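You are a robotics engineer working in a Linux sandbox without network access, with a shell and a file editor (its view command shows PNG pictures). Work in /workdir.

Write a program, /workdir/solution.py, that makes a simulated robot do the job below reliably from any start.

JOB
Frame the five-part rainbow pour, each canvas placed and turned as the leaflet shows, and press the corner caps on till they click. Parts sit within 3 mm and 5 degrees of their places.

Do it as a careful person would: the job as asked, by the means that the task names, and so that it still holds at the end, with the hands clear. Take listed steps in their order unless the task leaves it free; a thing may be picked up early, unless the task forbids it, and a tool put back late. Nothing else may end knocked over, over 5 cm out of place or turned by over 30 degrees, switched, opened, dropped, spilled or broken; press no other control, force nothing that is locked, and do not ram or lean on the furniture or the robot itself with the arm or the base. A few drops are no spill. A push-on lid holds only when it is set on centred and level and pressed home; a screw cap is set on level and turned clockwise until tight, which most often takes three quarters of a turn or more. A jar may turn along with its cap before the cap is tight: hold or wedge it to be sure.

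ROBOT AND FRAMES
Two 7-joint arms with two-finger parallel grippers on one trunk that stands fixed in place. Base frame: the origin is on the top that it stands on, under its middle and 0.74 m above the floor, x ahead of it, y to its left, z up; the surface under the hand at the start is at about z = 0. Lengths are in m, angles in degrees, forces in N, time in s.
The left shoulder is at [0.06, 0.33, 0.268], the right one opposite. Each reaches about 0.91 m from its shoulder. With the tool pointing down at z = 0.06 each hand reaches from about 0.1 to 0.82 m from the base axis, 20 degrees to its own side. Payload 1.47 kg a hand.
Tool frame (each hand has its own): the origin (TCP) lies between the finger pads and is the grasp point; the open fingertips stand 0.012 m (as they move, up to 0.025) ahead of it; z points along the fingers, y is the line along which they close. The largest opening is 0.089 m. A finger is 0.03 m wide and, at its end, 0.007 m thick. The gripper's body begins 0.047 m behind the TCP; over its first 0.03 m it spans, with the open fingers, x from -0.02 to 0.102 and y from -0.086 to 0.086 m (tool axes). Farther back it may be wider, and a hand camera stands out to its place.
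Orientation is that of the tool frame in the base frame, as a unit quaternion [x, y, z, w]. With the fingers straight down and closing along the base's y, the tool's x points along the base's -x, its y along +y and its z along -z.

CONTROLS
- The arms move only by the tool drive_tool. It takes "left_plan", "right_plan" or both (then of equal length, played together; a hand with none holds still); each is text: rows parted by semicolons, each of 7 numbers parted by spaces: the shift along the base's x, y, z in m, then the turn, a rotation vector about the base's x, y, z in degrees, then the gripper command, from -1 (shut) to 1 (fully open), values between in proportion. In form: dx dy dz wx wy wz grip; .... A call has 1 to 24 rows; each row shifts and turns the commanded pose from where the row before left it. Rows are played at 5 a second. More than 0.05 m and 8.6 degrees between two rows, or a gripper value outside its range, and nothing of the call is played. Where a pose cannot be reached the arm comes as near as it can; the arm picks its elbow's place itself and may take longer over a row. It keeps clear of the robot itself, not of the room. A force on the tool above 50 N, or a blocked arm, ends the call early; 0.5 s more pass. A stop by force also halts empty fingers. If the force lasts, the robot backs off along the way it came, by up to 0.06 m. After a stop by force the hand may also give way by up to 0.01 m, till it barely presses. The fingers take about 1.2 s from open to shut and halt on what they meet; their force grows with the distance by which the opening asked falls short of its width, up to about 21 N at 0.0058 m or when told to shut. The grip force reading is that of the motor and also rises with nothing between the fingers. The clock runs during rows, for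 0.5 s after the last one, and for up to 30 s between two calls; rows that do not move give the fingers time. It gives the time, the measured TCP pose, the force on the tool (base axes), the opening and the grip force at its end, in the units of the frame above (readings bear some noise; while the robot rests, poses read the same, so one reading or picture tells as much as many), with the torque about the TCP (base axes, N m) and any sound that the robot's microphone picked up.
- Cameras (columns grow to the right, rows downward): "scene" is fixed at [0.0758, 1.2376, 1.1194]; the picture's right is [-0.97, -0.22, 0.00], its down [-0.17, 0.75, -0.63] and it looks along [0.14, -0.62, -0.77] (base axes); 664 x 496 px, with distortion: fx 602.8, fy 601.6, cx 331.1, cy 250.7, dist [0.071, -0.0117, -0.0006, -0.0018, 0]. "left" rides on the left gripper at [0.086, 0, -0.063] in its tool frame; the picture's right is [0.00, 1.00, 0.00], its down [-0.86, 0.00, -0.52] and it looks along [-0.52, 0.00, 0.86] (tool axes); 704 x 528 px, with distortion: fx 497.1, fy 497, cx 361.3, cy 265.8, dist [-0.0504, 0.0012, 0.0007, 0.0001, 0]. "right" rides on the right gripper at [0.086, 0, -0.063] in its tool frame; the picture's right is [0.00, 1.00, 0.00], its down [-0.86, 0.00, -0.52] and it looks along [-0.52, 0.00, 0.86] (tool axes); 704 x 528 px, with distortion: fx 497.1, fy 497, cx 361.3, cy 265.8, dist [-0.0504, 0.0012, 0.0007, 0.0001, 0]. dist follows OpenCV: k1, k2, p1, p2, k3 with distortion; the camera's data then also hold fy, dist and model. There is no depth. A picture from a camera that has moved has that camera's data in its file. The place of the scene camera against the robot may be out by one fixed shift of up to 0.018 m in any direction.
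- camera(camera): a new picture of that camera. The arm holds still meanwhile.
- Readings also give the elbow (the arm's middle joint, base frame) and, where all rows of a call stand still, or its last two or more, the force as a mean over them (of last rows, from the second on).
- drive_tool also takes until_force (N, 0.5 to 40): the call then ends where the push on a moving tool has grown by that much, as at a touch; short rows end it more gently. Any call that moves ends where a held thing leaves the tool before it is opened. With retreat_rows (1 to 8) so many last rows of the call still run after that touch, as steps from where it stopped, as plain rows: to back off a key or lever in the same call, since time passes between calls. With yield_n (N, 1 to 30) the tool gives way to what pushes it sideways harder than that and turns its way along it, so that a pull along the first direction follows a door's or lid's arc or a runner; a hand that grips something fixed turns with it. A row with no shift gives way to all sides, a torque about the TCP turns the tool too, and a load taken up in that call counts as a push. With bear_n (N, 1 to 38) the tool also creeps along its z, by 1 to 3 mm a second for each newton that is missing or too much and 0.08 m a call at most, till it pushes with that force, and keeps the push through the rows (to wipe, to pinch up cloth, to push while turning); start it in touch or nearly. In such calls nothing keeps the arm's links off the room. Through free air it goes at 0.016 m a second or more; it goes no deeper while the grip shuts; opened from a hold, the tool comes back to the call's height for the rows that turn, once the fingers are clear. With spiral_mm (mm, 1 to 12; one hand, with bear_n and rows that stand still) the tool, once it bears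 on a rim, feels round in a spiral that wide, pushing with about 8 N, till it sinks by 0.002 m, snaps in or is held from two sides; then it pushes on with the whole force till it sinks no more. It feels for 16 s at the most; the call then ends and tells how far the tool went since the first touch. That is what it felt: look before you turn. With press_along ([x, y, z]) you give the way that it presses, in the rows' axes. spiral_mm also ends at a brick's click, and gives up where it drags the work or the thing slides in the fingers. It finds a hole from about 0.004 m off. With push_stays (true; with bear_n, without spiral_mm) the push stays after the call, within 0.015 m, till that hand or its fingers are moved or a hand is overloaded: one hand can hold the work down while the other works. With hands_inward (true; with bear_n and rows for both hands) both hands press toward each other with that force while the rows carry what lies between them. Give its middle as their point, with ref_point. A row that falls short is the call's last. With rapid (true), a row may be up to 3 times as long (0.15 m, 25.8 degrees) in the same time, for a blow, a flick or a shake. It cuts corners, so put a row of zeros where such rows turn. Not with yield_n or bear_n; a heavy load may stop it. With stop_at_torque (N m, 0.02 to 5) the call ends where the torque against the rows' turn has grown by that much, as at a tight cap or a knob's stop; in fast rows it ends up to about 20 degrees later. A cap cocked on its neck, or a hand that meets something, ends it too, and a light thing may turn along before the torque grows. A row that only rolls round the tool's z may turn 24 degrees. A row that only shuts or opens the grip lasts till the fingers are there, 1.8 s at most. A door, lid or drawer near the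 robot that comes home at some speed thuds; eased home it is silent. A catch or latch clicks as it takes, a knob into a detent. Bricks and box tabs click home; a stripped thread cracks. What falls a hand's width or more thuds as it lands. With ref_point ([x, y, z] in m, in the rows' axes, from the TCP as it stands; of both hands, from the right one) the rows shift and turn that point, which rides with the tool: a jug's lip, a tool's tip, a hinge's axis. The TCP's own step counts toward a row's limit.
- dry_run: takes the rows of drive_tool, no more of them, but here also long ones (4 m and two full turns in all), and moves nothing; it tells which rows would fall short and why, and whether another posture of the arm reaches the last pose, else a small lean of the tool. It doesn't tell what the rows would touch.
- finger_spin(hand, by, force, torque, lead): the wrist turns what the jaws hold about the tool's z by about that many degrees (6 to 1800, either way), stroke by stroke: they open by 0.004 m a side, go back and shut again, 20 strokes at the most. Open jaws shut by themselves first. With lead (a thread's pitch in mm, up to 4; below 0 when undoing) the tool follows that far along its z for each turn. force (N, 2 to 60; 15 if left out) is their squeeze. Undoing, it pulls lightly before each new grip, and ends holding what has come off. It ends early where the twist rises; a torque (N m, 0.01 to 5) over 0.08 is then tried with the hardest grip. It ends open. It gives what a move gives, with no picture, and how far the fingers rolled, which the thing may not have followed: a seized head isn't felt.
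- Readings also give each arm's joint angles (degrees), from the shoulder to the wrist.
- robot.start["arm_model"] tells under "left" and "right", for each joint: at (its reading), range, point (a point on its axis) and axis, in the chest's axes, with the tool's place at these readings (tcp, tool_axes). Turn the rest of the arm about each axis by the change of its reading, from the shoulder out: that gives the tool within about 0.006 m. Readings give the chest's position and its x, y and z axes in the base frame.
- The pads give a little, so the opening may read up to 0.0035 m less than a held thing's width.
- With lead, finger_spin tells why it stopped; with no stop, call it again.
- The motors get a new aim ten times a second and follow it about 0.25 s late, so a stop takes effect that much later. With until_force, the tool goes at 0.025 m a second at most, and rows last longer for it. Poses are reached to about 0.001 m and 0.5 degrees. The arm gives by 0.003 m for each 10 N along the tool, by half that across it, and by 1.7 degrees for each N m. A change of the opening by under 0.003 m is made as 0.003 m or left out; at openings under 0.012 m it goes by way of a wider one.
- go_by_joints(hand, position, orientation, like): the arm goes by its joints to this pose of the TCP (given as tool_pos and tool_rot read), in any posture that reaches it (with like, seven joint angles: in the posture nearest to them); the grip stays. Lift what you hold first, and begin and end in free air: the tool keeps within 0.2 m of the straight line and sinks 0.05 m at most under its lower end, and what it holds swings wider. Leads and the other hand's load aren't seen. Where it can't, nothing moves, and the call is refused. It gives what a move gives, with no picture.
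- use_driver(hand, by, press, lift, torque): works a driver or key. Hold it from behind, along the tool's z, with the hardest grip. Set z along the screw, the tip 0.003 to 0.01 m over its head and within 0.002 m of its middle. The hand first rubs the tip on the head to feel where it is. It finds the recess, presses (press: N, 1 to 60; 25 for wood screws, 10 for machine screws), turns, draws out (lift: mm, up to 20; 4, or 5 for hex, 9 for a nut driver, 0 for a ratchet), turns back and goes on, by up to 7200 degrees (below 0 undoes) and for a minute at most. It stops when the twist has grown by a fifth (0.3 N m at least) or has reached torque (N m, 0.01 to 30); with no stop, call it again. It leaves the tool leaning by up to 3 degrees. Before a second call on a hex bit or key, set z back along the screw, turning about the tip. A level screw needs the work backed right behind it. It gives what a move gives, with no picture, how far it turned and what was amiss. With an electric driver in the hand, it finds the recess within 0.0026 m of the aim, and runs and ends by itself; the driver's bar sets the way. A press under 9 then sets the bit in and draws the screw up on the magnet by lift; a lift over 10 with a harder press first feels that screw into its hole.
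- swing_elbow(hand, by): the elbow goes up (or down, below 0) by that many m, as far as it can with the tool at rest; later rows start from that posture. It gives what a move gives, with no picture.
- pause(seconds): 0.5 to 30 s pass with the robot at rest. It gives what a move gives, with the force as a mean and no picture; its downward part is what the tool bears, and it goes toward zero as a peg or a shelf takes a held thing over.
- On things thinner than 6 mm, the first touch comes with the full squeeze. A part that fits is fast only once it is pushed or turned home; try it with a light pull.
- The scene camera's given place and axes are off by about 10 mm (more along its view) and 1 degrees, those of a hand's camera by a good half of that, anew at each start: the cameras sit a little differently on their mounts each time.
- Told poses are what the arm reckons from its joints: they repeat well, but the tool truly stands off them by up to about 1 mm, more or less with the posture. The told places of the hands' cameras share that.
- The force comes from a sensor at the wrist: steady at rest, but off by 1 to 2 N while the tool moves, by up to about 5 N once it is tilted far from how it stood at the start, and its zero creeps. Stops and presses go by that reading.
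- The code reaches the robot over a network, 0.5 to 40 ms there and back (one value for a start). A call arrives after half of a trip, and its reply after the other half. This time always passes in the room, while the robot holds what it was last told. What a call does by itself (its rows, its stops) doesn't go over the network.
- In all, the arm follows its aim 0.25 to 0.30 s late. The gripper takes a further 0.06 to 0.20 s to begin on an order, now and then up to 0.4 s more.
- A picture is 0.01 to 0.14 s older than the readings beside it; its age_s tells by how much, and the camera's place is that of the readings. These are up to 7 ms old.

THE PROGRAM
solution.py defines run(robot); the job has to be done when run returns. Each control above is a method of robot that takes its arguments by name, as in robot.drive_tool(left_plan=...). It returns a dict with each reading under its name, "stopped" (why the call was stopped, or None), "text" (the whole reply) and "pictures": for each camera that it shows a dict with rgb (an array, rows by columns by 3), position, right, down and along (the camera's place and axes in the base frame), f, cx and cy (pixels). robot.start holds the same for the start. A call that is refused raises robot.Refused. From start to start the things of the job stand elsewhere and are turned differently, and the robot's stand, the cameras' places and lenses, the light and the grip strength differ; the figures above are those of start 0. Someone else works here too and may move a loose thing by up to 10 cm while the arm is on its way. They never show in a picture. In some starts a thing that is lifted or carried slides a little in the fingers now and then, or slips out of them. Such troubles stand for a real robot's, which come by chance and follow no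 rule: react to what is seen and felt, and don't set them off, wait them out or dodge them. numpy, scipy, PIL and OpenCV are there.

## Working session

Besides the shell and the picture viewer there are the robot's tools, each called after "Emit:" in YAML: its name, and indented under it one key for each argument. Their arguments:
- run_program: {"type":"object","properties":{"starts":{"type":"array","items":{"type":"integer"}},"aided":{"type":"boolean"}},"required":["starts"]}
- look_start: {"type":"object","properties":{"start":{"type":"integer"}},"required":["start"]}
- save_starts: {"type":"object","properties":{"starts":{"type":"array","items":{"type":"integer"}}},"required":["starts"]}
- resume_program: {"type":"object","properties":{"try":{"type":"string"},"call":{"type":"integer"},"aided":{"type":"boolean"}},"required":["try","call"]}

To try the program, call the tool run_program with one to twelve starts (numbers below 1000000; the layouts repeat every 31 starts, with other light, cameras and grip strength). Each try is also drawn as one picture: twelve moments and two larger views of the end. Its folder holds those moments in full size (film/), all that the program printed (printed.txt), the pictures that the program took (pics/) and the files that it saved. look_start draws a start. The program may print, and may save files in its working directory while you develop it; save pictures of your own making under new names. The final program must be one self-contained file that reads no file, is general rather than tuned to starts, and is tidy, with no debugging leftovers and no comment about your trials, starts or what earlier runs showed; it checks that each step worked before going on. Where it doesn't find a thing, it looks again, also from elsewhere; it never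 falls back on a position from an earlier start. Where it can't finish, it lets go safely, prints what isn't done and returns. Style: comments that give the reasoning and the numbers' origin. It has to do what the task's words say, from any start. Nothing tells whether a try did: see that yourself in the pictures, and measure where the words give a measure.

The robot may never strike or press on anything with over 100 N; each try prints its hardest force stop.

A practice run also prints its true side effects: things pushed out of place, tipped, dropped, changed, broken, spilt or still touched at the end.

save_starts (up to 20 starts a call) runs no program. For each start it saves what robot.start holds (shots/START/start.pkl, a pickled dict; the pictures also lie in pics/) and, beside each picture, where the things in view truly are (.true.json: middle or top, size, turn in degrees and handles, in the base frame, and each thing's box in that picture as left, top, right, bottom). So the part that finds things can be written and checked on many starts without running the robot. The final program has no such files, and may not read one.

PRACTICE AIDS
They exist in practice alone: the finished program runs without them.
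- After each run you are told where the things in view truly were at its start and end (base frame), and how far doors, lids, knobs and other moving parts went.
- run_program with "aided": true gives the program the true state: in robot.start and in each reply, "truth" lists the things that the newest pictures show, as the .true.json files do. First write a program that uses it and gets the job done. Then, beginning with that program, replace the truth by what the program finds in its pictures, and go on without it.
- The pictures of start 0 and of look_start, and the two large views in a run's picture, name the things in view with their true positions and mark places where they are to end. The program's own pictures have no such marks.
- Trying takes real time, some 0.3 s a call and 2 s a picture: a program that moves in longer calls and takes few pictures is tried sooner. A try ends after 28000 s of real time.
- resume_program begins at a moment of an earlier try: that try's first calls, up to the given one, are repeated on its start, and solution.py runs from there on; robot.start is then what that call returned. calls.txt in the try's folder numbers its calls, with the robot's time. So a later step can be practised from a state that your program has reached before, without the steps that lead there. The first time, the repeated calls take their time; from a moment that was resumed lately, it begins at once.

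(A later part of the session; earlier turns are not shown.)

```bash
cd /workdir && cat src/40_sight.py src/50_arm.py
```

```text
# ---------------------------------------------------------------- seeing
# A thing is first found by its colours, to a few mm, and then measured by its outline.

# Colour classes, as bits. Hue and strength are the angle and length of (log R/G, log G/B) less
# the table's own, which takes out the light and the camera's cast.
PLAIN, DARK, WOOD, RED, YELLOW, GREEN, BLUE, PURPLE = (1 << k for k in range(8))
PAINTS = dict(zip(COLOURS, (RED, YELLOW, GREEN, BLUE, PURPLE)))
HUES = {WOOD: (56, 14, 0.2, 0.85), RED: (-10, 26, 0.5, 9), YELLOW: (82, 17, 0.45, 9),
        GREEN: (138, 30, 0.45, 9), BLUE: (234, 24, 0.5, 9), PURPLE: (294, 24, 0.55, 9)}
BALL = unit(np.array([d for d in itertools.product((-1, 0, 1), repeat=3) if any(d)]))


class View:
    """One picture of a hand's camera, undistorted, and the tool's pose when it was taken."""

    def __init__(self, picture, arm, robot_balls):
        self.arm = arm
        # The camera's axes are told with more digits than the tool's, the tool's place steadier.
        axes = Rotation.from_matrix(np.array([picture[k] for k in ("right", "down", "along")]).T)
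        self.tool = pose(arm.pose[:3, 3], axes.as_matrix() @ MOUNT[:3, :3].T)
        self.lens = np.array([[picture["f"], 0, picture["cx"]], [0, picture["fy"], picture["cy"]],
                              [0, 0, 1]])
        self.size = picture["rgb"].shape[1::-1]
        maps = cv2.initUndistortRectifyMap(self.lens, np.array(picture["dist"], float), None,
                                           self.lens, self.size, cv2.CV_32FC1)
        self.rgb = cv2.remap(np.ascontiguousarray(picture["rgb"]), *maps, cv2.INTER_CUBIC)
        ring = rot(2, np.arange(12) * 30 * DEG)[:, :, 0]
        solids = [c + 1.25 * r * BALL for c, r in robot_balls]
        solids += [np.vstack([(x, y, z) + (r + 0.008) * ring for z in ends])
                   for x, y, r, *ends in POSTS]
        jaws = [carry(self.tool, piece) for piece in fingers(arm.width).pieces]
        self.shown = ~self.cover(solids, 3) & ~self.cover(jaws, 5 if arm.calibrated else 35)
        self.shown[:3] = self.shown[-3:] = self.shown[:, :3] = self.shown[:, -3:] = False

    @property
    def camera(self):
        return self.tool @ self.arm.mount

    def project(self, points):
        """Pixels of points in the camera's frame; what is behind it lands far outside."""
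        flat_points = points[..., :2] / np.maximum(points[..., 2:], 0.005)
        return flat_points * self.lens.diagonal()[:2] + self.lens[:2, 2]

    def pixels(self, points):
        return self.project(carry(inv(self.camera), points))

    def ground(self, pixels, z):
        """Where the pixels' rays meet the level z."""
        rays = np.append(pixels, np.ones((len(pixels), 1)), 1) @ np.linalg.inv(self.lens).T
        rays, eye = rays @ self.camera[:3, :3].T, self.camera[:3, 3]
        return eye + rays * (z - eye[2]) / np.minimum(rays[:, 2:], -0.05)

    def lookup(self, image, pixels):
        at = np.clip(np.rint(pixels), 0, np.array(self.size) - 1).astype(int)
        return image[at[..., 1], at[..., 0]]

    def cover(self, solids, margin):
        """Mask of the pixels that convex solids, each given by its corners, stand in."""
        mask, camera = np.zeros(self.size[::-1], np.uint8), inv(self.camera)
        for corners in solids:
            seen = carry(camera, corners)
            if seen[:, 2].max() > 0.02:
                pixels = np.clip(self.project(seen), -20000, 20000).astype(np.int32)
                cv2.fillConvexPoly(mask, cv2.convexHull(pixels), 1)
        return cv2.dilate(mask, np.ones((2 * margin + 1,) * 2, np.uint8)) > 0

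    def classes(self):
        """Each pixel's colour classes; 0 where the robot is in the way."""
        log = np.log(cv2.GaussianBlur(self.rgb.astype(np.float32), (0, 0), 1) + 4)
        tint, light = log[..., :2] - log[..., 1:], log.max(2)
        rows, columns = np.nonzero(self.shown[::4, ::4])
        some = 4 * np.stack([columns, rows], 1)
        ahead = norm(self.ground(some, 0) - (0.3, 0, 0))
        some = some[ahead <= np.percentile(ahead, 70)]  # leaves out most of floor and wall
        some = some[self.lookup(light, some) >= np.percentile(self.lookup(light, some), 45)]
        tint = tint - np.median(self.lookup(tint, some), 0)
        light = light - np.median(self.lookup(light, some))
        hue, strength = np.arctan2(tint[..., 1], tint[..., 0]) / DEG, norm(tint)
        out = np.where((light < -0.6) & (strength < 0.4), DARK, 0)
        for bit, (middle, width, weakest, strongest) in HUES.items():
            out[(np.abs(wrap(hue - middle, 360)) < width) & (strength > weakest)
                & (strength < strongest)] |= bit
        out[out == DARK | WOOD] = WOOD
        return (np.maximum(out, PLAIN) * self.shown).astype(np.uint8)

    def edges(self, pixels, normals, reach):
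        """The four clearest edges along each normal: how far off each is, and how clear (0 to 1)."""
        image = cv2.GaussianBlur(self.rgb.astype(np.float32), (0, 0), 0.6)
        steps = np.arange(-reach - 1.5, reach + 1.6, 0.5)
        line = pixels[:, None] + steps[:, None] * normals[:, None]
        aside = normals[:, None, ::-1] * (1, -1)
        profile = sum(cv2.remap(image, (line + k * aside).astype(np.float32), None, cv2.INTER_CUBIC)
                      for k in (-1.5, 0, 1.5)) / 3
        slope = norm(profile[:, 2:] - profile[:, :-2])
        before, here, after = slope[:, :-2], slope[:, 1:-1], slope[:, 2:]
        peak = (here > before) & (here >= after) & self.lookup(self.shown, line[:, 2:-2])
        place = steps[2:-2] + 0.25 * (before - after) / np.minimum(before - 2 * here + after, -1e-6)
        height = np.maximum(here - 2.5, 0) * peak  # the grain makes slopes of up to 2.5 levels
        best = np.argsort(-height, 1)[:, :4]
        height = np.take_along_axis(height, best, 1)
        return np.take_along_axis(place * peak, best, 1), height / (height + 6)


Fit = collections.namedtuple("Fit", "pose share mount")
SHARP = 0.7  # pixels by which a found edge may miss the true one


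def spread(x=0.0, y=0.0, z=0.0, roll=0.0, pitch=0.0, yaw=0.0):
    """How far a pose may be off, in mm and degrees along and about its own axes."""
    return np.array([x * MM, y * MM, z * MM, roll * DEG, pitch * DEG, yaw * DEG])


def outline_in(view, things, seen, hiders):
    """Outline points of a group of (shape, pose), whose frame the camera sees at `seen`."""
    eye, found = inv(seen)[:3, 3], []
    for shape, place in things:
        far = max(norm(carry(place, shape.centre) - eye) - norm(shape.half), abs(eye[2]), 0.06)
        points, outward = shape.outline(carry(inv(place), eye), min(0.012 * far, 0.004))
        found.append((carry(place, points), outward @ place[:3, :3].T))
    points, outward = (np.concatenate(column) for column in zip(*found))
    keep = view.lookup(view.shown, view.project(carry(seen, points)))
    points, outward = points[keep], outward[keep]
    for group, grow in ((things, -0.3 * MM), (hiders, 1.5 * MM)):
        for shape, place in group:
            keep = ~shape.hides(carry(inv(place), eye), carry(inv(place), points), grow)
            points, outward = points[keep], outward[keep]
    pixels = view.project(carry(seen, points))
    out, along = (view.project(carry(seen, points + 1e-4 * d)) - pixels
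                  for d in (outward, unit(np.cross(outward, points - eye))))
    normals = unit(along[:, ::-1] * (1, -1))
    return points, pixels, normals * np.sign(np.sum(normals * out, 1))[:, None]


def settle(slopes, places, clear, offset, tries):
    """The step, in units of the spread, that puts most outline points on edges.

    Several random first guesses are each drawn to their nearest edges by least squares with an
    ever narrower kernel, and the best end is taken: shadows and neighbours make false edges.
    """
    count = slopes.shape[1]
    steps = np.random.default_rng(0).normal(size=(tries, count)) * (np.arange(tries) > 0)[:, None]
    widest = max(0.25 * norm(slopes).max(), 2) if tries > 1 else 1.5
    for width in np.geomspace(widest, SHARP, 9):
        miss = places - (steps @ slopes.T)[..., None]
        pull = clear / (1 + (miss / width) ** 2) ** 2
        nearest = pull.argmax(2)[..., None]
        miss, pull = (np.take_along_axis(v, nearest, 2)[..., 0] for v in (miss, pull))
        weight = pull / (2 * width) ** 2  # neighbouring points err alike, so each counts less
        normal = (slopes.T * weight[:, None]) @ slopes + np.eye(count)
        wanted = (weight * miss) @ slopes - steps - offset
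        steps = steps + np.linalg.solve(normal, wanted[..., None])[..., 0]
    best = np.argmax(pull.sum(1) - 0.5 * np.sum((steps + offset) ** 2, 1))
    return steps[best], np.mean(pull[best] > 0.08)


def fit(views, things, start, leeway, hiders=(), mount_leeway=spread(), blur=0.0):
    """Measure the pose of a rigid group of (shape, pose), and if asked the camera's mount too.

    hiders are other (shape, pose) in the base frame; blur is by how much the group's pieces or the
    views may disagree. The result's share is the part of the outline that lies on edges.
    """
    scale = np.append(leeway, mount_leeway)
    free = np.diag(scale)[scale > 0]
    x = np.zeros(len(free))

    def seen(view, at):
        v = at @ free
        return inv(view.camera @ nudge(v[6:])) @ start @ nudge(v[:6])

    for tries in (48, 1, 1):
        found = []
        local = [(shape, inv(start @ nudge(x @ free)) @ place) for shape, place in hiders]
        for view in views:
            points, pixels, normals = outline_in(view, things, seen(view, x), local)
            if len(points) >= 8:
                slopes = np.stack([np.sum((view.project(carry(seen(view, x + 0.01 * d), points))
                                           - pixels) * normals, 1) / 0.01 for d in np.eye(len(x))], 1)
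                depth = np.median(carry(seen(view, x), points)[:, 2])
                coarse = max(1, blur * view.lens[0, 0] / depth / SHARP)
                reach = max(4 * coarse, min(2.5 * norm(slopes).max(), 70) * (tries > 1))
                places, clear = view.edges(pixels, normals, reach)
                found.append((slopes / coarse, places / coarse, clear))
        if not found:
            return Fit(start, 0.0, np.eye(4))
        step, share = settle(*(np.concatenate(column) for column in zip(*found)), x, tries)
        x = x + step
    return Fit(start @ nudge(x @ free), share, nudge((x @ free)[6:]))


def pattern(part):
    """What a part looks like: groups of (classes, points). The first is its own colour."""
    other = 255 & ~WOOD
    if part.kind == "canvas":
        paint, across = PAINTS[part.colour], span(0.021, 7)
        return [(paint, grid(across, span(0.014, 5) - 0.006, 0.016)),
                (DARK | paint, grid(across, (-0.048, -0.044), 0.016)),
                (PLAIN, grid(across, (0.041, 0.046), 0.016)),
                (255 & ~paint, grid((-0.035, 0.035), span(0.02, 5), 0.008)),
                (255 & ~DARK & ~paint, grid(across, (-0.056, -0.061), 0.008))]
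    if part.kind == "board":
        blocks = np.arange(-2, 3) * PITCH
        return [(DARK, np.vstack([grid(span(0.17, 12), (-0.078, -0.056, 0.056, 0.078), BOARD_TOP),
                                  grid((-0.19, -0.168, 0.168, 0.19), span(0.05, 5), BOARD_TOP)])),
                (255 & ~DARK, grid(span(0.18, 12), (-0.095, 0.095), 0.005)),
                (255 & ~DARK, grid((-0.206, 0.206), span(0.07, 7), 0.005)),
                (DARK, grid(blocks[1:] - PITCH / 2, span(0.03, 5), BOARD_TOP)),
                (255 & ~DARK, grid(np.add.outer(blocks, (-0.009, 0.009)).ravel(), span(0.025, 3),
                                   BLOCK_TOP))]
    if part.kind in ("cap", "tape"):
        ring = rot(2, np.arange(16) * 22.5 * DEG)[:, :, 0]
        bit, inner, outer = (YELLOW, 0.005, 0.018) if part.kind == "cap" else (BLUE, 0.051, 0.072)
        return [(bit, inner * ring + 1.6 * part.shape.centre),
                (255 & ~bit, outer * ring + part.shape.centre)]
    end = part.shape.half[0]
    return [(WOOD, grid(span(end - 0.02, 24), (-0.006, 0.006), 0.012)),
            (other, grid(span(end - 0.02, 12), (-0.02, 0.02), 0.01))] + [
        group for s in (-1, 1) for group in (
            (WOOD, grid(s * (end - np.array([0.005, 0.012, 0.02])), (-0.006, 0.006), 0.01)),
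            (other, grid(s * (end + np.array([0.008, 0.014])), span(0.005, 3), 0.01)))]


def leaflet_pattern():
    """The two rows of five colours in the leaflet's large drawings (mm on its face)."""
    groups = []
    for k, colour in enumerate(COLOURS):
        for x, z in ((78 + 24 * k, 52), (-68 + 21.5 * k, 64.5 - 3.1 * k)):
            x, z, _ = MM * grid(x + span(5, 3), z + span(3, 3), 0).T
            groups.append((PAINTS[colour], np.stack([x, z * np.tan(LEAFLET_LEAN) - LEAFLET[1], z], 1)))
    return groups


def patches(view, classes, bits, least, z=0.012):
    """Connected patches of a colour, each as points on the level z and its area (m2)."""
    mask = cv2.morphologyEx((classes & bits > 0).astype(np.uint8), cv2.MORPH_OPEN, np.ones((3, 3)))
    count, names, stats, _ = cv2.connectedComponentsWithStats(mask)
    found = []
    for k in range(1, count):
        if stats[k, cv2.CC_STAT_AREA] >= 20:
            points = view.ground(np.argwhere(names == k)[:, ::-1], z)
            depth = carry(inv(view.camera), points)[:, 2]
            area = np.sum(depth ** 3) / view.lens[0, 0] ** 2 / (view.camera[2, 3] - z)
            if area > least and depth.min() < 1.0:
                found.append((points, area))
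    return found


def match(view, classes, groups, guesses):
    """The (x, y, yaw) near the guesses at which a pattern fits best, and each group's share."""
    points = np.concatenate([p for _, p in groups])
    wanted = np.concatenate([np.full(len(p), bits, np.uint8) for bits, p in groups])
    member = np.concatenate([np.tile(row / len(p), (len(p), 1))
                             for row, (_, p) in zip(np.eye(len(groups)), groups)])
    size, draw = np.abs(points[:, :2]).max(0), np.random.default_rng(0)
    for step in (0.016, 0.008, 0.005, 0.003, 0.002, 0.0):
        placed = points @ rot(2, -guesses[:, 2]) + (guesses * (1, 1, 0))[:, None]
        shares = (view.lookup(classes, view.pixels(placed)) & wanted > 0) @ member
        order = np.argsort(-shares.sum(1) - shares[:, 0])[:12]
        best, share = guesses[order], shares[order[0]]
        jolts = draw.normal(size=(12, 24, 3)) * draw.random((12, 24, 1)) * step
        jolts *= (max(1, 12 * size[0]), 1, 1 / size.max())
        guesses = np.vstack([best, (best[:, None] + jolts @ rot(2, -best[:, 2])).reshape(-1, 3)])
    return flat(*best[0]), share


def spot_leaflet(view):
    """The leaflet's pose, or None. First guesses: a red and a blue patch 3 canvases apart."""
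    groups, guesses = leaflet_pattern(), []
    reds, blues = ([p.mean(0) for p, area in patches(view, view.classes, bit, 4e-5, 0.052)
                    if area < 1.2e-3] for bit in (RED, BLUE))
    for red, blue in itertools.product(reds, blues):
        if abs(norm(blue - red) - 0.072) < 0.012:
            yaw = np.arctan2(*(blue - red)[1::-1])
            guesses.append((*(red - rot(2, yaw) @ groups[0][1].mean(0))[:2], yaw))
    if guesses:
        place, share = match(view, view.classes, groups, np.repeat(guesses, 12, 0))
        if np.sum(share > 0.6) >= 8:
            return place
    return None


# Least area (m2) of a part's own colour: about half of what it shows from straight above.
LEAST_AREA = {"board": 0.004, "canvas": 0.0009, "long rail": 0.003, "short rail": 0.0014,
              "cap": 0.0001, "tape": 0.002}


def spot(view, classes, part, groups):
    """Poses at which the picture shows a part, and the middles of its colour's other patches."""
    found, unexplained, draw = [], [], np.random.default_rng(0)
    for points, area in patches(view, classes, groups[0][0], LEAST_AREA[part.kind] / 3):
        if part.kind == "cap" and area > 8 * LEAST_AREA["cap"]:
            continue
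        if area > LEAST_AREA[part.kind]:
            a, b = points[draw.integers(len(points), size=(2, min(len(points), 1200)))]
            guesses = np.column_stack([(a + b)[:, :2] / 2, np.arctan2(*(a - b).T[1::-1])])
            place, share = match(view, classes, groups, guesses)
            if share.min() > 0.45 and share.mean() > 0.8:
                found.append(place)
                continue
        unexplained.append(np.median(points, 0))
    return found, unexplained


# ---------------------------------------------------------------- moving an arm

class Setback(Exception):
    """A step did not go as planned. The job looks at how things stand and tries anew."""


class Arm:
    """One arm with its gripper and camera."""

    def __init__(self, robot, side, room, readings):
        self.robot, self.side, self.room, self.readings = robot, side, room, readings
        self.chain = Chain(side)
        self.other = None
        self.mount, self.calibrated = MOUNT, False
        self.aim, self.opening = self.pose, self.width  # as last commanded
        self.part, self.hold = None, None  # what it holds, and its pose in the tool's frame
        self.clicks = 0  # heard during this arm's moves
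        self.refused = []  # postures that the robot would not take

    def read(self, name):
        return np.array(self.readings[f"{self.side}_{name}"], float)

    @property
    def pose(self):
        return pose(self.read("tool_pos"), Rotation.from_quat(self.read("tool_rot")).as_matrix())

    @property
    def posture(self):
        return self.read("joint angles") * DEG * self.chain.signs

    @property
    def width(self):
        return float(np.clip(self.read("grip_width"), 0, OPEN))

    @property
    def holds(self):
        """Whether the fingers press on something; open in the air, they read 0.2 N at most."""
        return self.width > 0.005 and self.read("grip_force") > 0.5

    def balls(self):
        return self.chain.balls(self.posture, self.width)

    def planner(self, opening=None, shape=None, hold=None, other_rests=False):
        """A planner for the arm as it is, or as it will be with another opening and load."""
        if shape is None and self.part:
            shape, hold = self.part.shape, self.hold
        load = () if shape is None else carry(hold, shape.rim(0.025, 0))
        other = self.other.chain.balls(self.other.rest(), OPEN) if other_rests else self.other.balls()
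        return Planner(self.chain, self.room, other, self.width if opening is None else opening,
                       load, self.refused)

    def rest(self):
        """Folded up on the arm's outer side, with the tips well above the table."""
        return DEG * np.array([85 * self.chain.outward, -44, 0, 163, 0, 61, 0])

    def call(self, control, **arguments):
        reply = getattr(self.robot, control)(**arguments)
        self.readings.update(reply)
        self.clicks += any(word in str(reply.get("heard")) for word in ("snap", "click"))
        if reply["stopped"]:
            self.aim = self.pose
        return reply["stopped"] or ""

    def reach(self, goal, move):
        """Make a move and check where it ended. Tells whether a touch that was asked for ended it."""
        for _ in range(6):
            stop = move()
            if "left the tool" not in stop or not self.holds:  # a light hold can read as lost
                break
        if "as much as was asked" in stop:
            return True
        shift, turn = between(self.pose, goal)
        give = 1.2 * MM * norm(self.read("force"))  # stretched out, the arm yields 1 mm a newton
        if not stop and (norm(shift) > 4 * MM + give or norm(turn) > 4 * DEG):
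            self.aim, stop = self.pose, "it fell short of its aim"
            self.refused.append(self.posture)
        if stop:
            raise Setback(f"{self.side} arm: {stop}")
        self.aim = goal
        return False

    def travel(self, posture, tool=None):
        """Go to a posture on a free path; the other arm makes way if there is none."""
        planner = self.planner()
        if not planner.is_free(self.posture, posture) and not self.other.part:
            alone = self.planner(other_rests=True)
            if alone.is_free(self.posture, posture) or planner.slack(posture[None], 0)[0] < 0.02:
                self.other.follow(self.other.planner().path(self.other.posture, self.other.rest()))
        self.follow(self.planner().path(self.posture, posture), tool)

    def follow(self, path, tool=None):
        if path is None:
            raise Setback(f"the {self.side} arm has no free path")
        stops = [q for a, b in zip(path, path[1:]) for q in self.legs(a, b)]
        for k, posture in enumerate(stops):
            goal = tool if tool is not None and k == len(stops) - 1 else self.chain.tool(posture)
            try:
                self.reach(goal, functools.partial(
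                    self.call, "go_by_joints", hand=self.side, position=goal[:3, 3].tolist(),
                    orientation=Rotation.from_matrix(goal[:3, :3]).as_quat().tolist(),
                    like=(posture * self.chain.signs / DEG).tolist()))
            except self.robot.Refused:
                self.refused += [posture, stops[-1]]
                raise Setback(f"the robot refused a posture of the {self.side} arm") from None

    def legs(self, a, b):
        """Cut a joint move till the tool bulges by under 45 mm, which go_by_joints takes as it is."""
        ends = self.chain.links(np.array([a, (a + b) / 2, b]))[-1][0]
        bulge = (ends[1] - (ends[0] + ends[2]) / 2) * (0.3, 0.3, 1)
        return [b] if norm(bulge) < 0.045 else self.legs(a, (a + b) / 2) + self.legs((a + b) / 2, b)

    def play(self, goals=(), step=1, still=0, **options):
        """Rows that lead straight from pose to pose by `step` at most, then some still ones."""
        rows = []
        for start, goal in zip([self.aim, *goals], goals):
            shift, turn = between(start, goal)
            count = int(max(1, np.ceil(norm(shift) / step), np.ceil(norm(turn) / (8 * DEG))))
            rows += [np.append(shift, turn / DEG) / count] * count
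        grip = np.clip(2 * self.opening / OPEN - 1, -1, 1)
        plan = "; ".join(" ".join(f"{v:.6f}" for v in (*row, grip))
                         for row in rows + [np.zeros(6)] * still)
        return self.call("drive_tool", **{f"{self.side}_plan": plan}, **options)

    def drive(self, *goals, step=0.02, **options):
        return self.reach(goals[-1], lambda: self.play(goals, step, **options))

    def weigh(self, *goals, step=0.004):
        """Move, stand still, and return the steady force and torque."""
        self.drive(*goals, step=step, still=2)
        return np.append(self.read("force"), self.read("wrist_torque"))

    def line_up(self, goal):
        """Weigh at a pose that is met as closely as the arm can: its aim goes in steps of 1 mm."""
        for _ in range(3):
            load = self.weigh(goal)
            miss = self.pose[:3, 3] - goal[:3, 3]
            if np.abs(miss).max() < 0.6 * MM:
                break
            self.aim = pose(miss - np.clip(miss, -0.3 * MM, 0.3 * MM)) @ goal
        return load

    def feel(self, goal, force):
        """Move straight toward a pose, and tell whether a touch ended the move first."""
        return self.drive(goal, step=0.005, until_force=force)

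    def grip(self, opening):
        if abs(opening - self.opening) > 0.1 * MM:
            self.opening = opening
            for _ in range(4):  # a first light touch that comes and goes ends the call early
                if not self.play(still=1):
                    break

    def look(self):
        picture = self.robot.camera(camera=self.side)["pictures"][self.side]
        own = list(zip(self.balls(), RADII))[:-9]  # the hand itself is behind its camera
        return View(picture, self, own + list(zip(self.other.balls(), RADII)))

    def viewpoint(self, points, distance, headings, tilts=(31, 15, 0, 48, -14)):
        """Cost, posture and pose of the best place to see the points from, or None.

        A heading is the way from the TCP to its camera. The tool is tilted about the line along
        which it closes; at 31 degrees the camera looks straight down.
        """
        planner, middle, offers = self.planner(other_rests=True), np.mean(points, 0), []
        for heading, tilt, far in itertools.product(headings, tilts, (1, 0.8, 1.25)):
            camera = pose(turn=rot(2, heading + np.pi) @ rot(1, tilt * DEG) @ FINGERS_DOWN) @ MOUNT
            # The aim lies a little above the picture's middle, away from the fingers.
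            camera[:3, 3] = middle - far * distance * camera[:3, :3] @ (0, -0.12, 1)
            x, y, z = carry(inv(camera), points).T
            framed = (np.abs(x) < np.where(y > 0.1 * z, 0.26, 0.64) * z) & (np.abs(y) < 0.48 * z)
            rays = np.linspace(points, camera[:3, 3], 24)[1:]
            blocked = (self.room.gaps(rays, unknown=False).min(0) < 0.004) | (
                norm(rays[..., None, :] - planner.other) < RADII + 0.015).any((0, 2)) | (
                norm(rays - self.chain.shoulder) < 0.08).any(0)
            missed = np.mean(~framed | blocked)
            if missed < 0.7:
                offers.append((10 * missed + 2 * (missed > 0) + (abs(tilt - 28) / 35) ** 2
                               + 2 * abs(far - 1), camera @ inv(MOUNT)))
        best = None
        for cost, tool in sorted(offers, key=lambda offer: offer[0]):
            if best and cost > best[0]:
                break
            posture = planner.posture(tool, floor=CARRY_HEIGHT + 0.01)
            if posture is not None:
                cost += 0.6 * strain(posture) + 0.15 * np.abs(posture - self.posture).max()
                if best is None or cost < best[0]:
                    best = cost, posture, tool
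        return best
```

```bash
cd /workdir && cat src/60_table.py src/70_handling.py
```

```text
# ---------------------------------------------------------------- knowing the table

HEADINGS = np.arange(0, 360, 30) * DEG
ALONE = np.eye(4)


class Table:
    """Where everything lies, found and kept up to date with the two hands' cameras."""

    def __init__(self, arms, room):
        self.arms, self.room = arms, room
        self.board, self.tape = Part("board"), Part("tape")
        self.parts = [Part("canvas", colour) for colour in COLOURS] + [
            Part(kind) for kind in ["long rail"] * 2 + ["short rail"] * 2 + ["cap"] * 4]
        self.seated = {}  # each part that sits on the board, and its pose in the board's frame
        self.views = []  # of the latest search
        self.top = np.vstack([BASES, (0, 0)])  # places that are known to be on the table

    def known(self, but=()):
        return [p for p in [self.board, self.tape] + self.parts
                if p.pose is not None and p not in but]

    def frame(self):
        """The board and what sits on it, as one rigid group."""
        return [(self.board.shape, ALONE)] + [(p.shape, on) for p, on in self.seated.items()]

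    def put(self, part, place):
        part.pose = place
        corners = carry(place, part.shape.rim(1, 0))[:, :2]
        self.top = cv2.convexHull(np.vstack([self.top, corners]).astype(np.float32))[:, 0]
        if part is not self.tape:
            self.room.widen(corners)
        if part is self.board:
            for seated, on in self.seated.items():
                seated.pose = place @ on

    def lose(self, part):
        if part.pose is not None:
            part.last_seen, part.pose = part.pose, None

    def hiders(self, views, but):
        return [(p.shape, p.pose) for p in self.known(but)] + [
            (view.arm.part.shape, view.tool @ view.arm.hold) for view in views if view.arm.part]

    def measure(self, part, views, leeway, start=None, **options):
        """Fit a part's outline; for the board, that of all that sits on it too."""
        whole = part is self.board
        hiders = self.hiders(views, [part, *(self.seated if whole else ())])
        return fit(views, self.frame() if whole else [(part.shape, ALONE)],
                   part.pose if start is None else start, leeway, hiders, **options)

    def look_at(self, points, distance, arms=None, headings=HEADINGS, **options):
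        """A picture of some points, by the arm that gets there best; None if neither does."""
        offers = [(arm.viewpoint(points, distance, headings, **options), arm)
                  for arm in arms or self.arms]
        offers = [(offer[0] + norm(np.mean(points, 0) - arm.chain.shoulder), arm, *offer[1:])
                  for offer, arm in offers if offer]
        for _, arm, posture, tool in sorted(offers, key=lambda offer: offer[0]):
            try:
                arm.travel(posture, tool)
            except Setback as setback:
                print("A viewpoint is left out:", setback)
                continue
            if arm.planner(OPEN).slack(posture[None], CARRY_HEIGHT)[0] > 0:
                arm.grip(OPEN)  # wide open, the fingers hide least
            return arm.look()
        return None

    # ---- finding

    def board_pattern(self):
        """The board's pattern, less what the seated parts hide, and with their own colours."""
        groups = []
        for bits, points in pattern(self.board):
            for part, on in self.seated.items():
                gap = box_gap(carry(inv(on), points), part.shape.centre, part.shape.half)
                points = points[gap > (0.012 if bits == DARK else 0.002)]
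            if len(points):
                groups.append((bits, points))
        own = [(pattern(p)[0][0], carry(on, pattern(p)[0][1])) for p, on in self.seated.items()]
        if not own:
            return groups
        anything = functools.reduce(lambda a, b: a | b, [bits for bits, _ in own], DARK)
        return [(anything, pattern(self.board)[0][1])] + groups + own

    def take_in(self, view, wanted):
        """Find the wanted parts in a picture. Returns places of their colours that are left over."""
        leftover = []
        for name in dict.fromkeys(part.name for part in wanted):
            alike = [part for part in wanted if part.name == name and part.pose is None]
            while alike:
                part = alike.pop()
                solids = [carry(p.pose, piece) for p in self.known() for piece in p.shape.pieces]
                if self.room.leaflet is not None:
                    solids.append(carry(self.room.leaflet, LEAFLET_CORNERS * (1, 0.85, 1)))
                classes = np.where(view.cover(solids, 2) & view.shown, PLAIN, view.classes)
                groups = self.board_pattern() if part is self.board else pattern(part)
                places, others = spot(view, classes.astype(np.uint8), part, groups)
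                if not any(self.accept(part, view, place) for place in places):
                    if part is not self.tape:
                        leftover += [(part, p) for p in others + [p[:3, 3] for p in places]]
                    break
        return leftover

    def accept(self, part, view, place):
        """Take a find if the picture shows nearly all of it and its outline lies on edges."""
        if view.lookup(view.shown, view.pixels(carry(place, part.shape.rim(0.01, 0.01)))).mean() < 0.9:
            return False
        turn = 0 if part.kind in ("cap", "tape") else 0.25 / part.shape.half.max()
        result = self.measure(part, [view], spread(4, 4, 0 if view.arm.calibrated else 6, yaw=turn),
                              place)
        reach = min(norm(result.pose[:2, 3] - arm.chain.shoulder[:2]) for arm in self.arms)
        if result.share < 0.7 or reach > 0.9:  # true finds show 0.8 and more, false ones about 0.5
            return False
        self.put(part, flat(*result.pose[:2, 3], yaw_of(result.pose)))
        return True

    def search(self, wanted, around=(0.38, 0.1), reuse=False):
        """Look over the table, outward from a place, till the leaflet and these parts are found.

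        Patches of a wanted colour are looked at first. A second round looks from closer by and
        from other sides.
        """
        def missing():
            return self.room.leaflet is None or any(p.pose is None for p in wanted)

        earlier, self.views = self.views if reuse else [], []
        for distance, headings in ((0.52, HEADINGS), (0.36, HEADINGS + 15 * DEG)):
            unseen = grid(np.arange(-0.06, 0.85, 0.04), span(1.08, 55), 0.01)
            reach = np.minimum(*(norm((unseen - arm.chain.shoulder)[:, :2]) for arm in self.arms))
            unseen, leads, followed = unseen[reach < 0.8], [], [np.full(3, 9.0)]
            while missing():
                unseen = unseen[self.room.gaps(unseen, unknown=False) > 0.01]
                leads = [(part, p) for part, p in leads if part.pose is None and self.is_bare(p)
                         and norm(np.array(followed) - p).min() > 0.05]
                if earlier:
                    view = earlier.pop(0)
                elif leads:
                    part, place = leads.pop(np.argmin([norm(p[:2] - around) for _, p in leads]))
                    followed.append(place)
                    size = min(part.shape.half.max(), 0.1) + 0.01
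                    view = self.look_at(place + grid(span(size, 3), span(size, 3), 0),
                                        distance * (0.6 + 4 * size), headings=headings)
                elif len(unseen):
                    worth = np.exp(-norm(unseen[:, :2] - around) / 0.15)
                    close = norm(unseen[:, None] - unseen) < 0.28 * distance
                    chosen = close[np.argmax(close @ worth)]
                    view = self.look_at(unseen[chosen], distance, headings=headings)
                    unseen = unseen[~chosen]
                else:
                    break
                if view:
                    self.views.append(view)
                    if self.room.leaflet is None:
                        self.room.set_leaflet(spot_leaflet(view))
                    leads += self.take_in(view, [self.tape] + wanted)
                    inner = cv2.erode(view.shown.astype(np.uint8), np.ones((41, 41), np.uint8))
                    steep = unit(view.camera[:3, 3] - unseen)[:, 2] > 0.6
                    unseen = unseen[~(steep & (view.lookup(inner, view.pixels(unseen)) > 0))]
        return not missing()

    def is_bare(self, point):
        """Whether a place lies within reach and clear of all that is known."""
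        reach = min(norm((point - arm.chain.shoulder)[:2]) for arm in self.arms)
        return (reach < 0.82 and point[0] > -0.08 and self.room.gaps(point, unknown=False) > 0
                and self.gaps(point[None])[0] > 0.005)

    def gaps(self, points, but=()):
        """Distance of points from the known parts, on the level."""
        gaps = [box_gap(carry(inv(p.pose), points)[:, :2], p.shape.centre[:2], p.shape.half[:2])
                for p in self.known(but)]
        return np.min(gaps + [np.ones(len(points))], 0)

    def has_room(self, part, place):
        """Whether a part can be laid at a place, with 30 mm round it for the fingers."""
        rim = carry(place, part.shape.rim(0.015, 0.01))
        return (self.gaps(rim, [part]).min() > 0.03 and self.room.gaps(rim).min() > 0.04 and all(
            cv2.pointPolygonTest(self.top, (float(x), float(y)), True) > -0.02 for x, y, _ in rim))

    def calibrate(self, arm):
        """Find how the camera sits on the hand, by seeing the board from several sides.

        The mount may be off by 10 mm and half a degree, and the pins leave 0.5 mm of play.
        """
        blocks = carry(self.board.pose, grid(np.arange(-2, 3) * PITCH, 0, BLOCK_TOP))
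        middle = blocks[np.argmin(np.abs(norm((blocks - arm.chain.shoulder)[:, :2]) - 0.36)
                                  + 0.3 * norm(blocks - blocks[2]))]
        away = np.arctan2(*(middle - arm.chain.shoulder)[1::-1])
        views = [self.look_at(middle + grid(span(0.02, 2), span(0.02, 2), 0), distance, [arm],
                              away + DEG * (turn + span(30, 5)), tilts=tilts)
                 for distance, turn, tilts in ((0.36, -100, (15, 0, 31)), (0.18, -110, (0, 15)),
                                               (0.2, 0, (0, 15, 31)), (0.18, 110, (0, 15)),
                                               (0.32, 90, (15, 0, 31)))]
        views = [view for view in views if view]
        if len(views) < 3:
            raise Setback(f"the {arm.side} camera cannot see the board from enough sides")
        # One view alone first: that leaves the others within the reach of the edge search.
        for some, board, mount in ((views[:1], spread(4, 4, yaw=0.6), spread(1, 1, 6, 0.1, 0.1, 0.1)),
                                   (views, spread(3, 3, yaw=0.4), spread(3, 3, 3, 0.4, 0.4, 0.4)),
                                   (views, spread(2, 2, yaw=0.3), spread(2, 2, 2, 0.3, 0.3, 0.3))):
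            result = self.measure(self.board, some, board, mount_leeway=mount)
            arm.mount = arm.mount @ result.mount
            self.put(self.board, result.pose)
        if result.share < 0.6:
            arm.mount = MOUNT
            raise Setback(f"the {arm.side} camera's pictures of the board do not agree")
        arm.calibrated = True
        self.views += views


# ---------------------------------------------------------------- picking up and carrying

# How each kind is held: the width between the pads; the opening to come down and to let go with,
# which fits the 16 mm between a canvas and a rail; the opening to hold with; the height of the
# tips over the part's foot; the headings; and places along the part with what each one costs.
# A canvas gives by about 1 mm a newton, so it is held by an opening that presses it with 5 N.
Grip = collections.namedtuple("Grip", "width loose tight tips headings offsets")
GRIPS = {
    "canvas": Grip(0.045, 0.057, 0.0425, 0.003, (90, -90), {0: 0, 0.02: 0.5}),
    "long rail": Grip(0.018, 0.026, 0, 0.005, (0, 180), {0: 0, 0.02: 0.8, 0.04: 2.5}),
    "short rail": Grip(0.018, 0.026, 0, 0.005, (0, 180), {0: 0, 0.025: 0.4, 0.05: 1.2}),
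    "cap": Grip(0.016, 0.026, 0, 0.003, range(0, 360, 30), {0: 0}),
}
# Close to the robot or the leaflet, the tool leans about the line along which it closes.
LEANS = {0: 0, 12: 0.9, 24: 2.5, 36: 4.5}
RISE = 0.065  # a part is lifted and lowered straight over this height
Grasp = collections.namedtuple("Grasp", "cost tool")  # tool: its pose in the part's frame


def both_ways(costs):
    return [(s * value, cost) for value, cost in costs.items() for s in ((1, -1) if value else (1,))]


def grasps(kind):
    """The ways to hold a part, the cheapest first."""
    grip, found = GRIPS[kind], []
    for heading, (offset, a), (lean, b) in itertools.product(
            grip.headings, both_ways(grip.offsets), both_ways(LEANS)):
        # Leaning turns about the middle of the pads' touch, and lifts their low corner clear.
        touch = (grip.tips + 2 * SHAPES[kind].half[2]) / 2
        ahead = (touch - grip.tips - 0.015 * abs(np.sin(lean * DEG))) / np.cos(lean * DEG)
        found.append(Grasp(a + b, flat(0, 0, heading * DEG)
                           @ pose((offset, 0, touch), rot(1, lean * DEG) @ FINGERS_DOWN)
                           @ pose((0, 0, ahead - fingertip(grip.width)))))
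    return sorted(found, key=lambda grasp: grasp.cost)


def presses():
    """The ways to set the shut tips on a cap. Pushed on its rim, it cocks and jams; so flat tips
    cover its whole top, and leaning ones bear on its middle with their low edge."""
    ways = [(0.3 * abs(shift) / 0.005, 0, shift) for shift in span(0.005, 3)]
    ways += [(3 + cost, lean, 0.015 * np.sign(lean)) for lean, cost in both_ways(LEANS) if lean]
    return sorted((Grasp(cost, flat(0, 0, heading, 2 * SHAPES["cap"].half[2])
                         @ pose(turn=rot(1, lean * DEG) @ FINGERS_DOWN) @ pose((shift, 0, -fingertip(0))))
                   for cost, lean, shift in ways for heading in HEADINGS), key=lambda way: way.cost)


class Handling:
    """Takes parts from where they lie to where they are wanted."""

    def __init__(self, table):
        self.table, self.arms = table, table.arms
        self.costs = {}  # of strokes, kept while nothing moves

    def fingers_fit(self, part, tool):
        """Whether the fingers, loosely open round a part, keep 1.5 mm off all other parts."""
        points = [carry(p.pose, p.shape.skin) for p in self.table.known([part])
                  if norm(p.pose[:2, 3] - tool[:2, 3]) < p.shape.half.max() + 0.1]
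        points = carry(inv(tool), np.vstack(points + [UP]))
        return all(box_gap(points, centre, half).min() > 1.5 * MM
                   for centre, half, _ in fingers(GRIPS[part.kind].loose).boxes)

    def stroke(self, arm, part, grasp, place):
        """Posture and cost for an arm to hold a part so at a place; None if it cannot."""
        tool = place @ grasp.tool
        if norm((tool[:3, 3] - arm.chain.shoulder)[:2]) > 0.87 or not self.fingers_fit(part, tool):
            return None
        planner = arm.planner(GRIPS[part.kind].loose, part.shape, inv(grasp.tool), other_rests=True)
        return planner.stroke(tool, RISE)

    def cost(self, arm, part, grasp, place):
        key = (arm.side, part.kind, *np.round(place @ grasp.tool, 3).ravel())
        if key not in self.costs:
            stroke = self.stroke(arm, part, grasp, place)
            stretch = norm((place[:3, 3] - arm.chain.shoulder)[:2]) - 0.5  # stretched, it is soft
            self.costs[key] = stroke[1] + 3 * max(stretch, 0) if stroke else np.inf
        return self.costs[key]

    def best_move(self, part, *stations, ways=None):
        """The cheapest (cost, arm, grasp, places) that serves one of each station's places."""
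        best = (np.inf, None, None, None)
        for grasp, arm in itertools.product(ways or grasps(part.kind), self.arms):
            cost, places = grasp.cost, []
            for station in stations:
                if cost >= best[0] - 0.3:
                    break
                costs = [self.cost(arm, part, grasp, place) for place in station]
                cost, places = cost + min(costs), places + [station[np.argmin(costs)]]
            else:
                best = min(best, (cost, arm, grasp, places), key=lambda move: move[0])
        return best

    def hover(self, arm, part, grasp, place):
        stroke = self.stroke(arm, part, grasp, place)
        if stroke is None:
            raise Setback(f"the {arm.side} arm cannot get at the {part.name}")
        arm.travel(stroke[0], raised(place @ grasp.tool, RISE))

    def remeasure(self, part, views):
        """Measure a lying part anew; if it is not where it was, it counts as lost."""
        turn = 0 if part.kind == "cap" else 0.15 / part.shape.half.max()
        result = self.table.measure(part, views, spread(2.5, 2.5, yaw=turn))
        if result.share < 0.6:
            self.table.lose(part)
            raise Setback(f"the {part.name} is no longer where it was")
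        self.table.put(part, result.pose)

    def pick(self, arm, part, grasp):
        grip, views = GRIPS[part.kind], []
        if part.kind == "long rail":  # from over its middle, the camera sees neither end
            end = min(carry(part.pose, grid((-PIN_X, PIN_X), 0, 0.01)),
                      key=lambda p: abs(norm((p - arm.chain.shoulder)[:2]) - 0.42))
            heading = yaw_of(part.pose @ grasp.tool)
            views = [self.table.look_at(end + grid(span(0.012, 2), span(0.012, 2), 0), 0.17, [arm],
                                        heading + DEG * span(40, 5))]
        if arm.opening > grip.loose:
            arm.grip(grip.loose)
        self.hover(arm, part, grasp, part.pose)
        arm.grip(grip.loose)
        view = arm.look()
        self.remeasure(part, [view])
        if views and views[0]:
            self.remeasure(part, views + [view])
        goal = part.pose @ grasp.tool
        arm.drive(raised(goal, 0.025))
        if arm.feel(goal, 6):
            self.table.lose(part)
            raise Setback(f"the fingers met something on their way down to the {part.name}")
        arm.grip(grip.tight)
        if not arm.holds or abs(arm.width - grip.width) > 3 * MM:
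            self.table.lose(part)
            raise Setback(f"the fingers did not close on the {part.name}")
        # The jaws centre the part and turn it square; along them it stays where it lay.
        shift, turn = between(inv(grasp.tool), inv(arm.pose) @ part.pose)
        arm.part, arm.hold = part, inv(grasp.tool)
        arm.hold = pose(arm.hold[:3, 3] + shift * (1, 0, 1), rot(1, turn[1]) @ arm.hold[:3, :3])
        self.table.lose(part)
        arm.drive(raised(goal, RISE))

    def free_place(self, part, holders):
        """The nearest free place where each of these (arm, grasp) can hold the part with ease."""
        near = (part.last_seen if part.pose is None else part.pose)[:3, 3]
        spots = grid(np.arange(0.15, 0.7, 0.025), span(0.7, 57), 0)
        reach = [norm((spots - arm.chain.shoulder)[:, :2]) for arm, _ in holders]
        spots = spots[np.argsort(0.15 * norm(spots - near) + np.abs(np.array(reach) - 0.4).max(0))]
        places = (flat(x, y, yaw) for x, y, _ in spots for yaw in np.arange(8) * 45 * DEG)
        best = np.inf, None
        for count, place in enumerate(p for p in places if self.table.has_room(part, p)):
            cost = sum(self.cost(arm, part, grasp, place) for arm, grasp in holders)
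            best = min(best, (cost, place), key=lambda offer: offer[0])
            if best[0] < 0.02 * count or count > 1500:  # the longer it takes, the less choosy
                break
        if best[1] is None:
            raise Setback(f"there is no free place for the {part.name}")
        return best[1]

    def lay_down(self, arm, place):
        part = arm.part
        self.hover(arm, part, Grasp(0, inv(arm.hold)), place)
        self.check_hold(arm, arm.look())
        arm.drive(raised(place, 0.02) @ inv(arm.hold))
        arm.feel(place @ inv(arm.hold), 4)
        self.let_go(arm)

    def let_go(self, arm):
        part = arm.part
        self.table.put(part, arm.pose @ arm.hold)
        arm.grip(GRIPS[part.kind].loose)
        arm.part = None
        arm.drive(raised(arm.aim, RISE))

    def check_hold(self, arm, view):
        """Measure how the part sits in the fingers, and tell whether it is seen there at all.

        It can only slide and swing between the pads, and most likely it has done neither.
        """
        pads, part = pose((0, 0, 0.018)), arm.part
        shape = canvas_shape(arm.width) if part.kind == "canvas" else part.shape
        things = [(shape, inv(pads) @ arm.hold)]
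        result = fit([view], things, view.tool @ pads, spread(0.7, 0.4, 0.5, 0.1, 0.25, 0.15))
        trace("hold", result.share, np.concatenate(between(pads, inv(view.tool) @ result.pose)) / spread(1, 1, 1, 1, 1, 1))
        if result.share < 0.85:
            slid = max((fit([view], things, view.tool @ raised(pads, down * MM),
                            spread(3, 0.4, 2, 0.1, 4, 0.15)) for down in (-4, 0, 4, 8, 12)),
                       key=lambda other: other.share)
            trace("slid", slid.share, np.concatenate(between(pads, inv(view.tool) @ slid.pose)) / spread(1, 1, 1, 1, 1, 1))
            if slid.share > result.share + 0.15:
                result = slid
        if result.share > 0.4:
            arm.hold = inv(view.tool) @ result.pose @ things[0][1]
        return result.share > 0.4

    def check_board(self, view):
        """Measure the board with all that sits on it, and then alone: the parts have some play."""
        table, board = self.table, self.table.board
        result = table.measure(board, [view], spread(2, 2, 0.5, yaw=0.4), level(board.pose),
                               blur=0.35 * MM)
        trace("board", result.share, np.concatenate(between(board.pose, result.pose))[[0, 1, 2, 5]] / (MM, MM, MM, DEG))
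        if result.share < 0.45:
            table.lose(board)
            raise Setback("the board is no longer where it was")
        alone = fit([view], [(board.shape, ALONE)], result.pose, spread(0.8, 0.8, 0.3, yaw=0.15),
                    table.hiders([view], [board]))
        trace("alone", alone.share, np.concatenate(between(result.pose, alone.pose))[[0, 1, 2, 5]] / (MM, MM, MM, DEG), alone.pose[:3, 3] / MM, yaw_of(alone.pose) / DEG)
        table.put(board, alone.pose if alone.share > 0.6 else result.pose)
```

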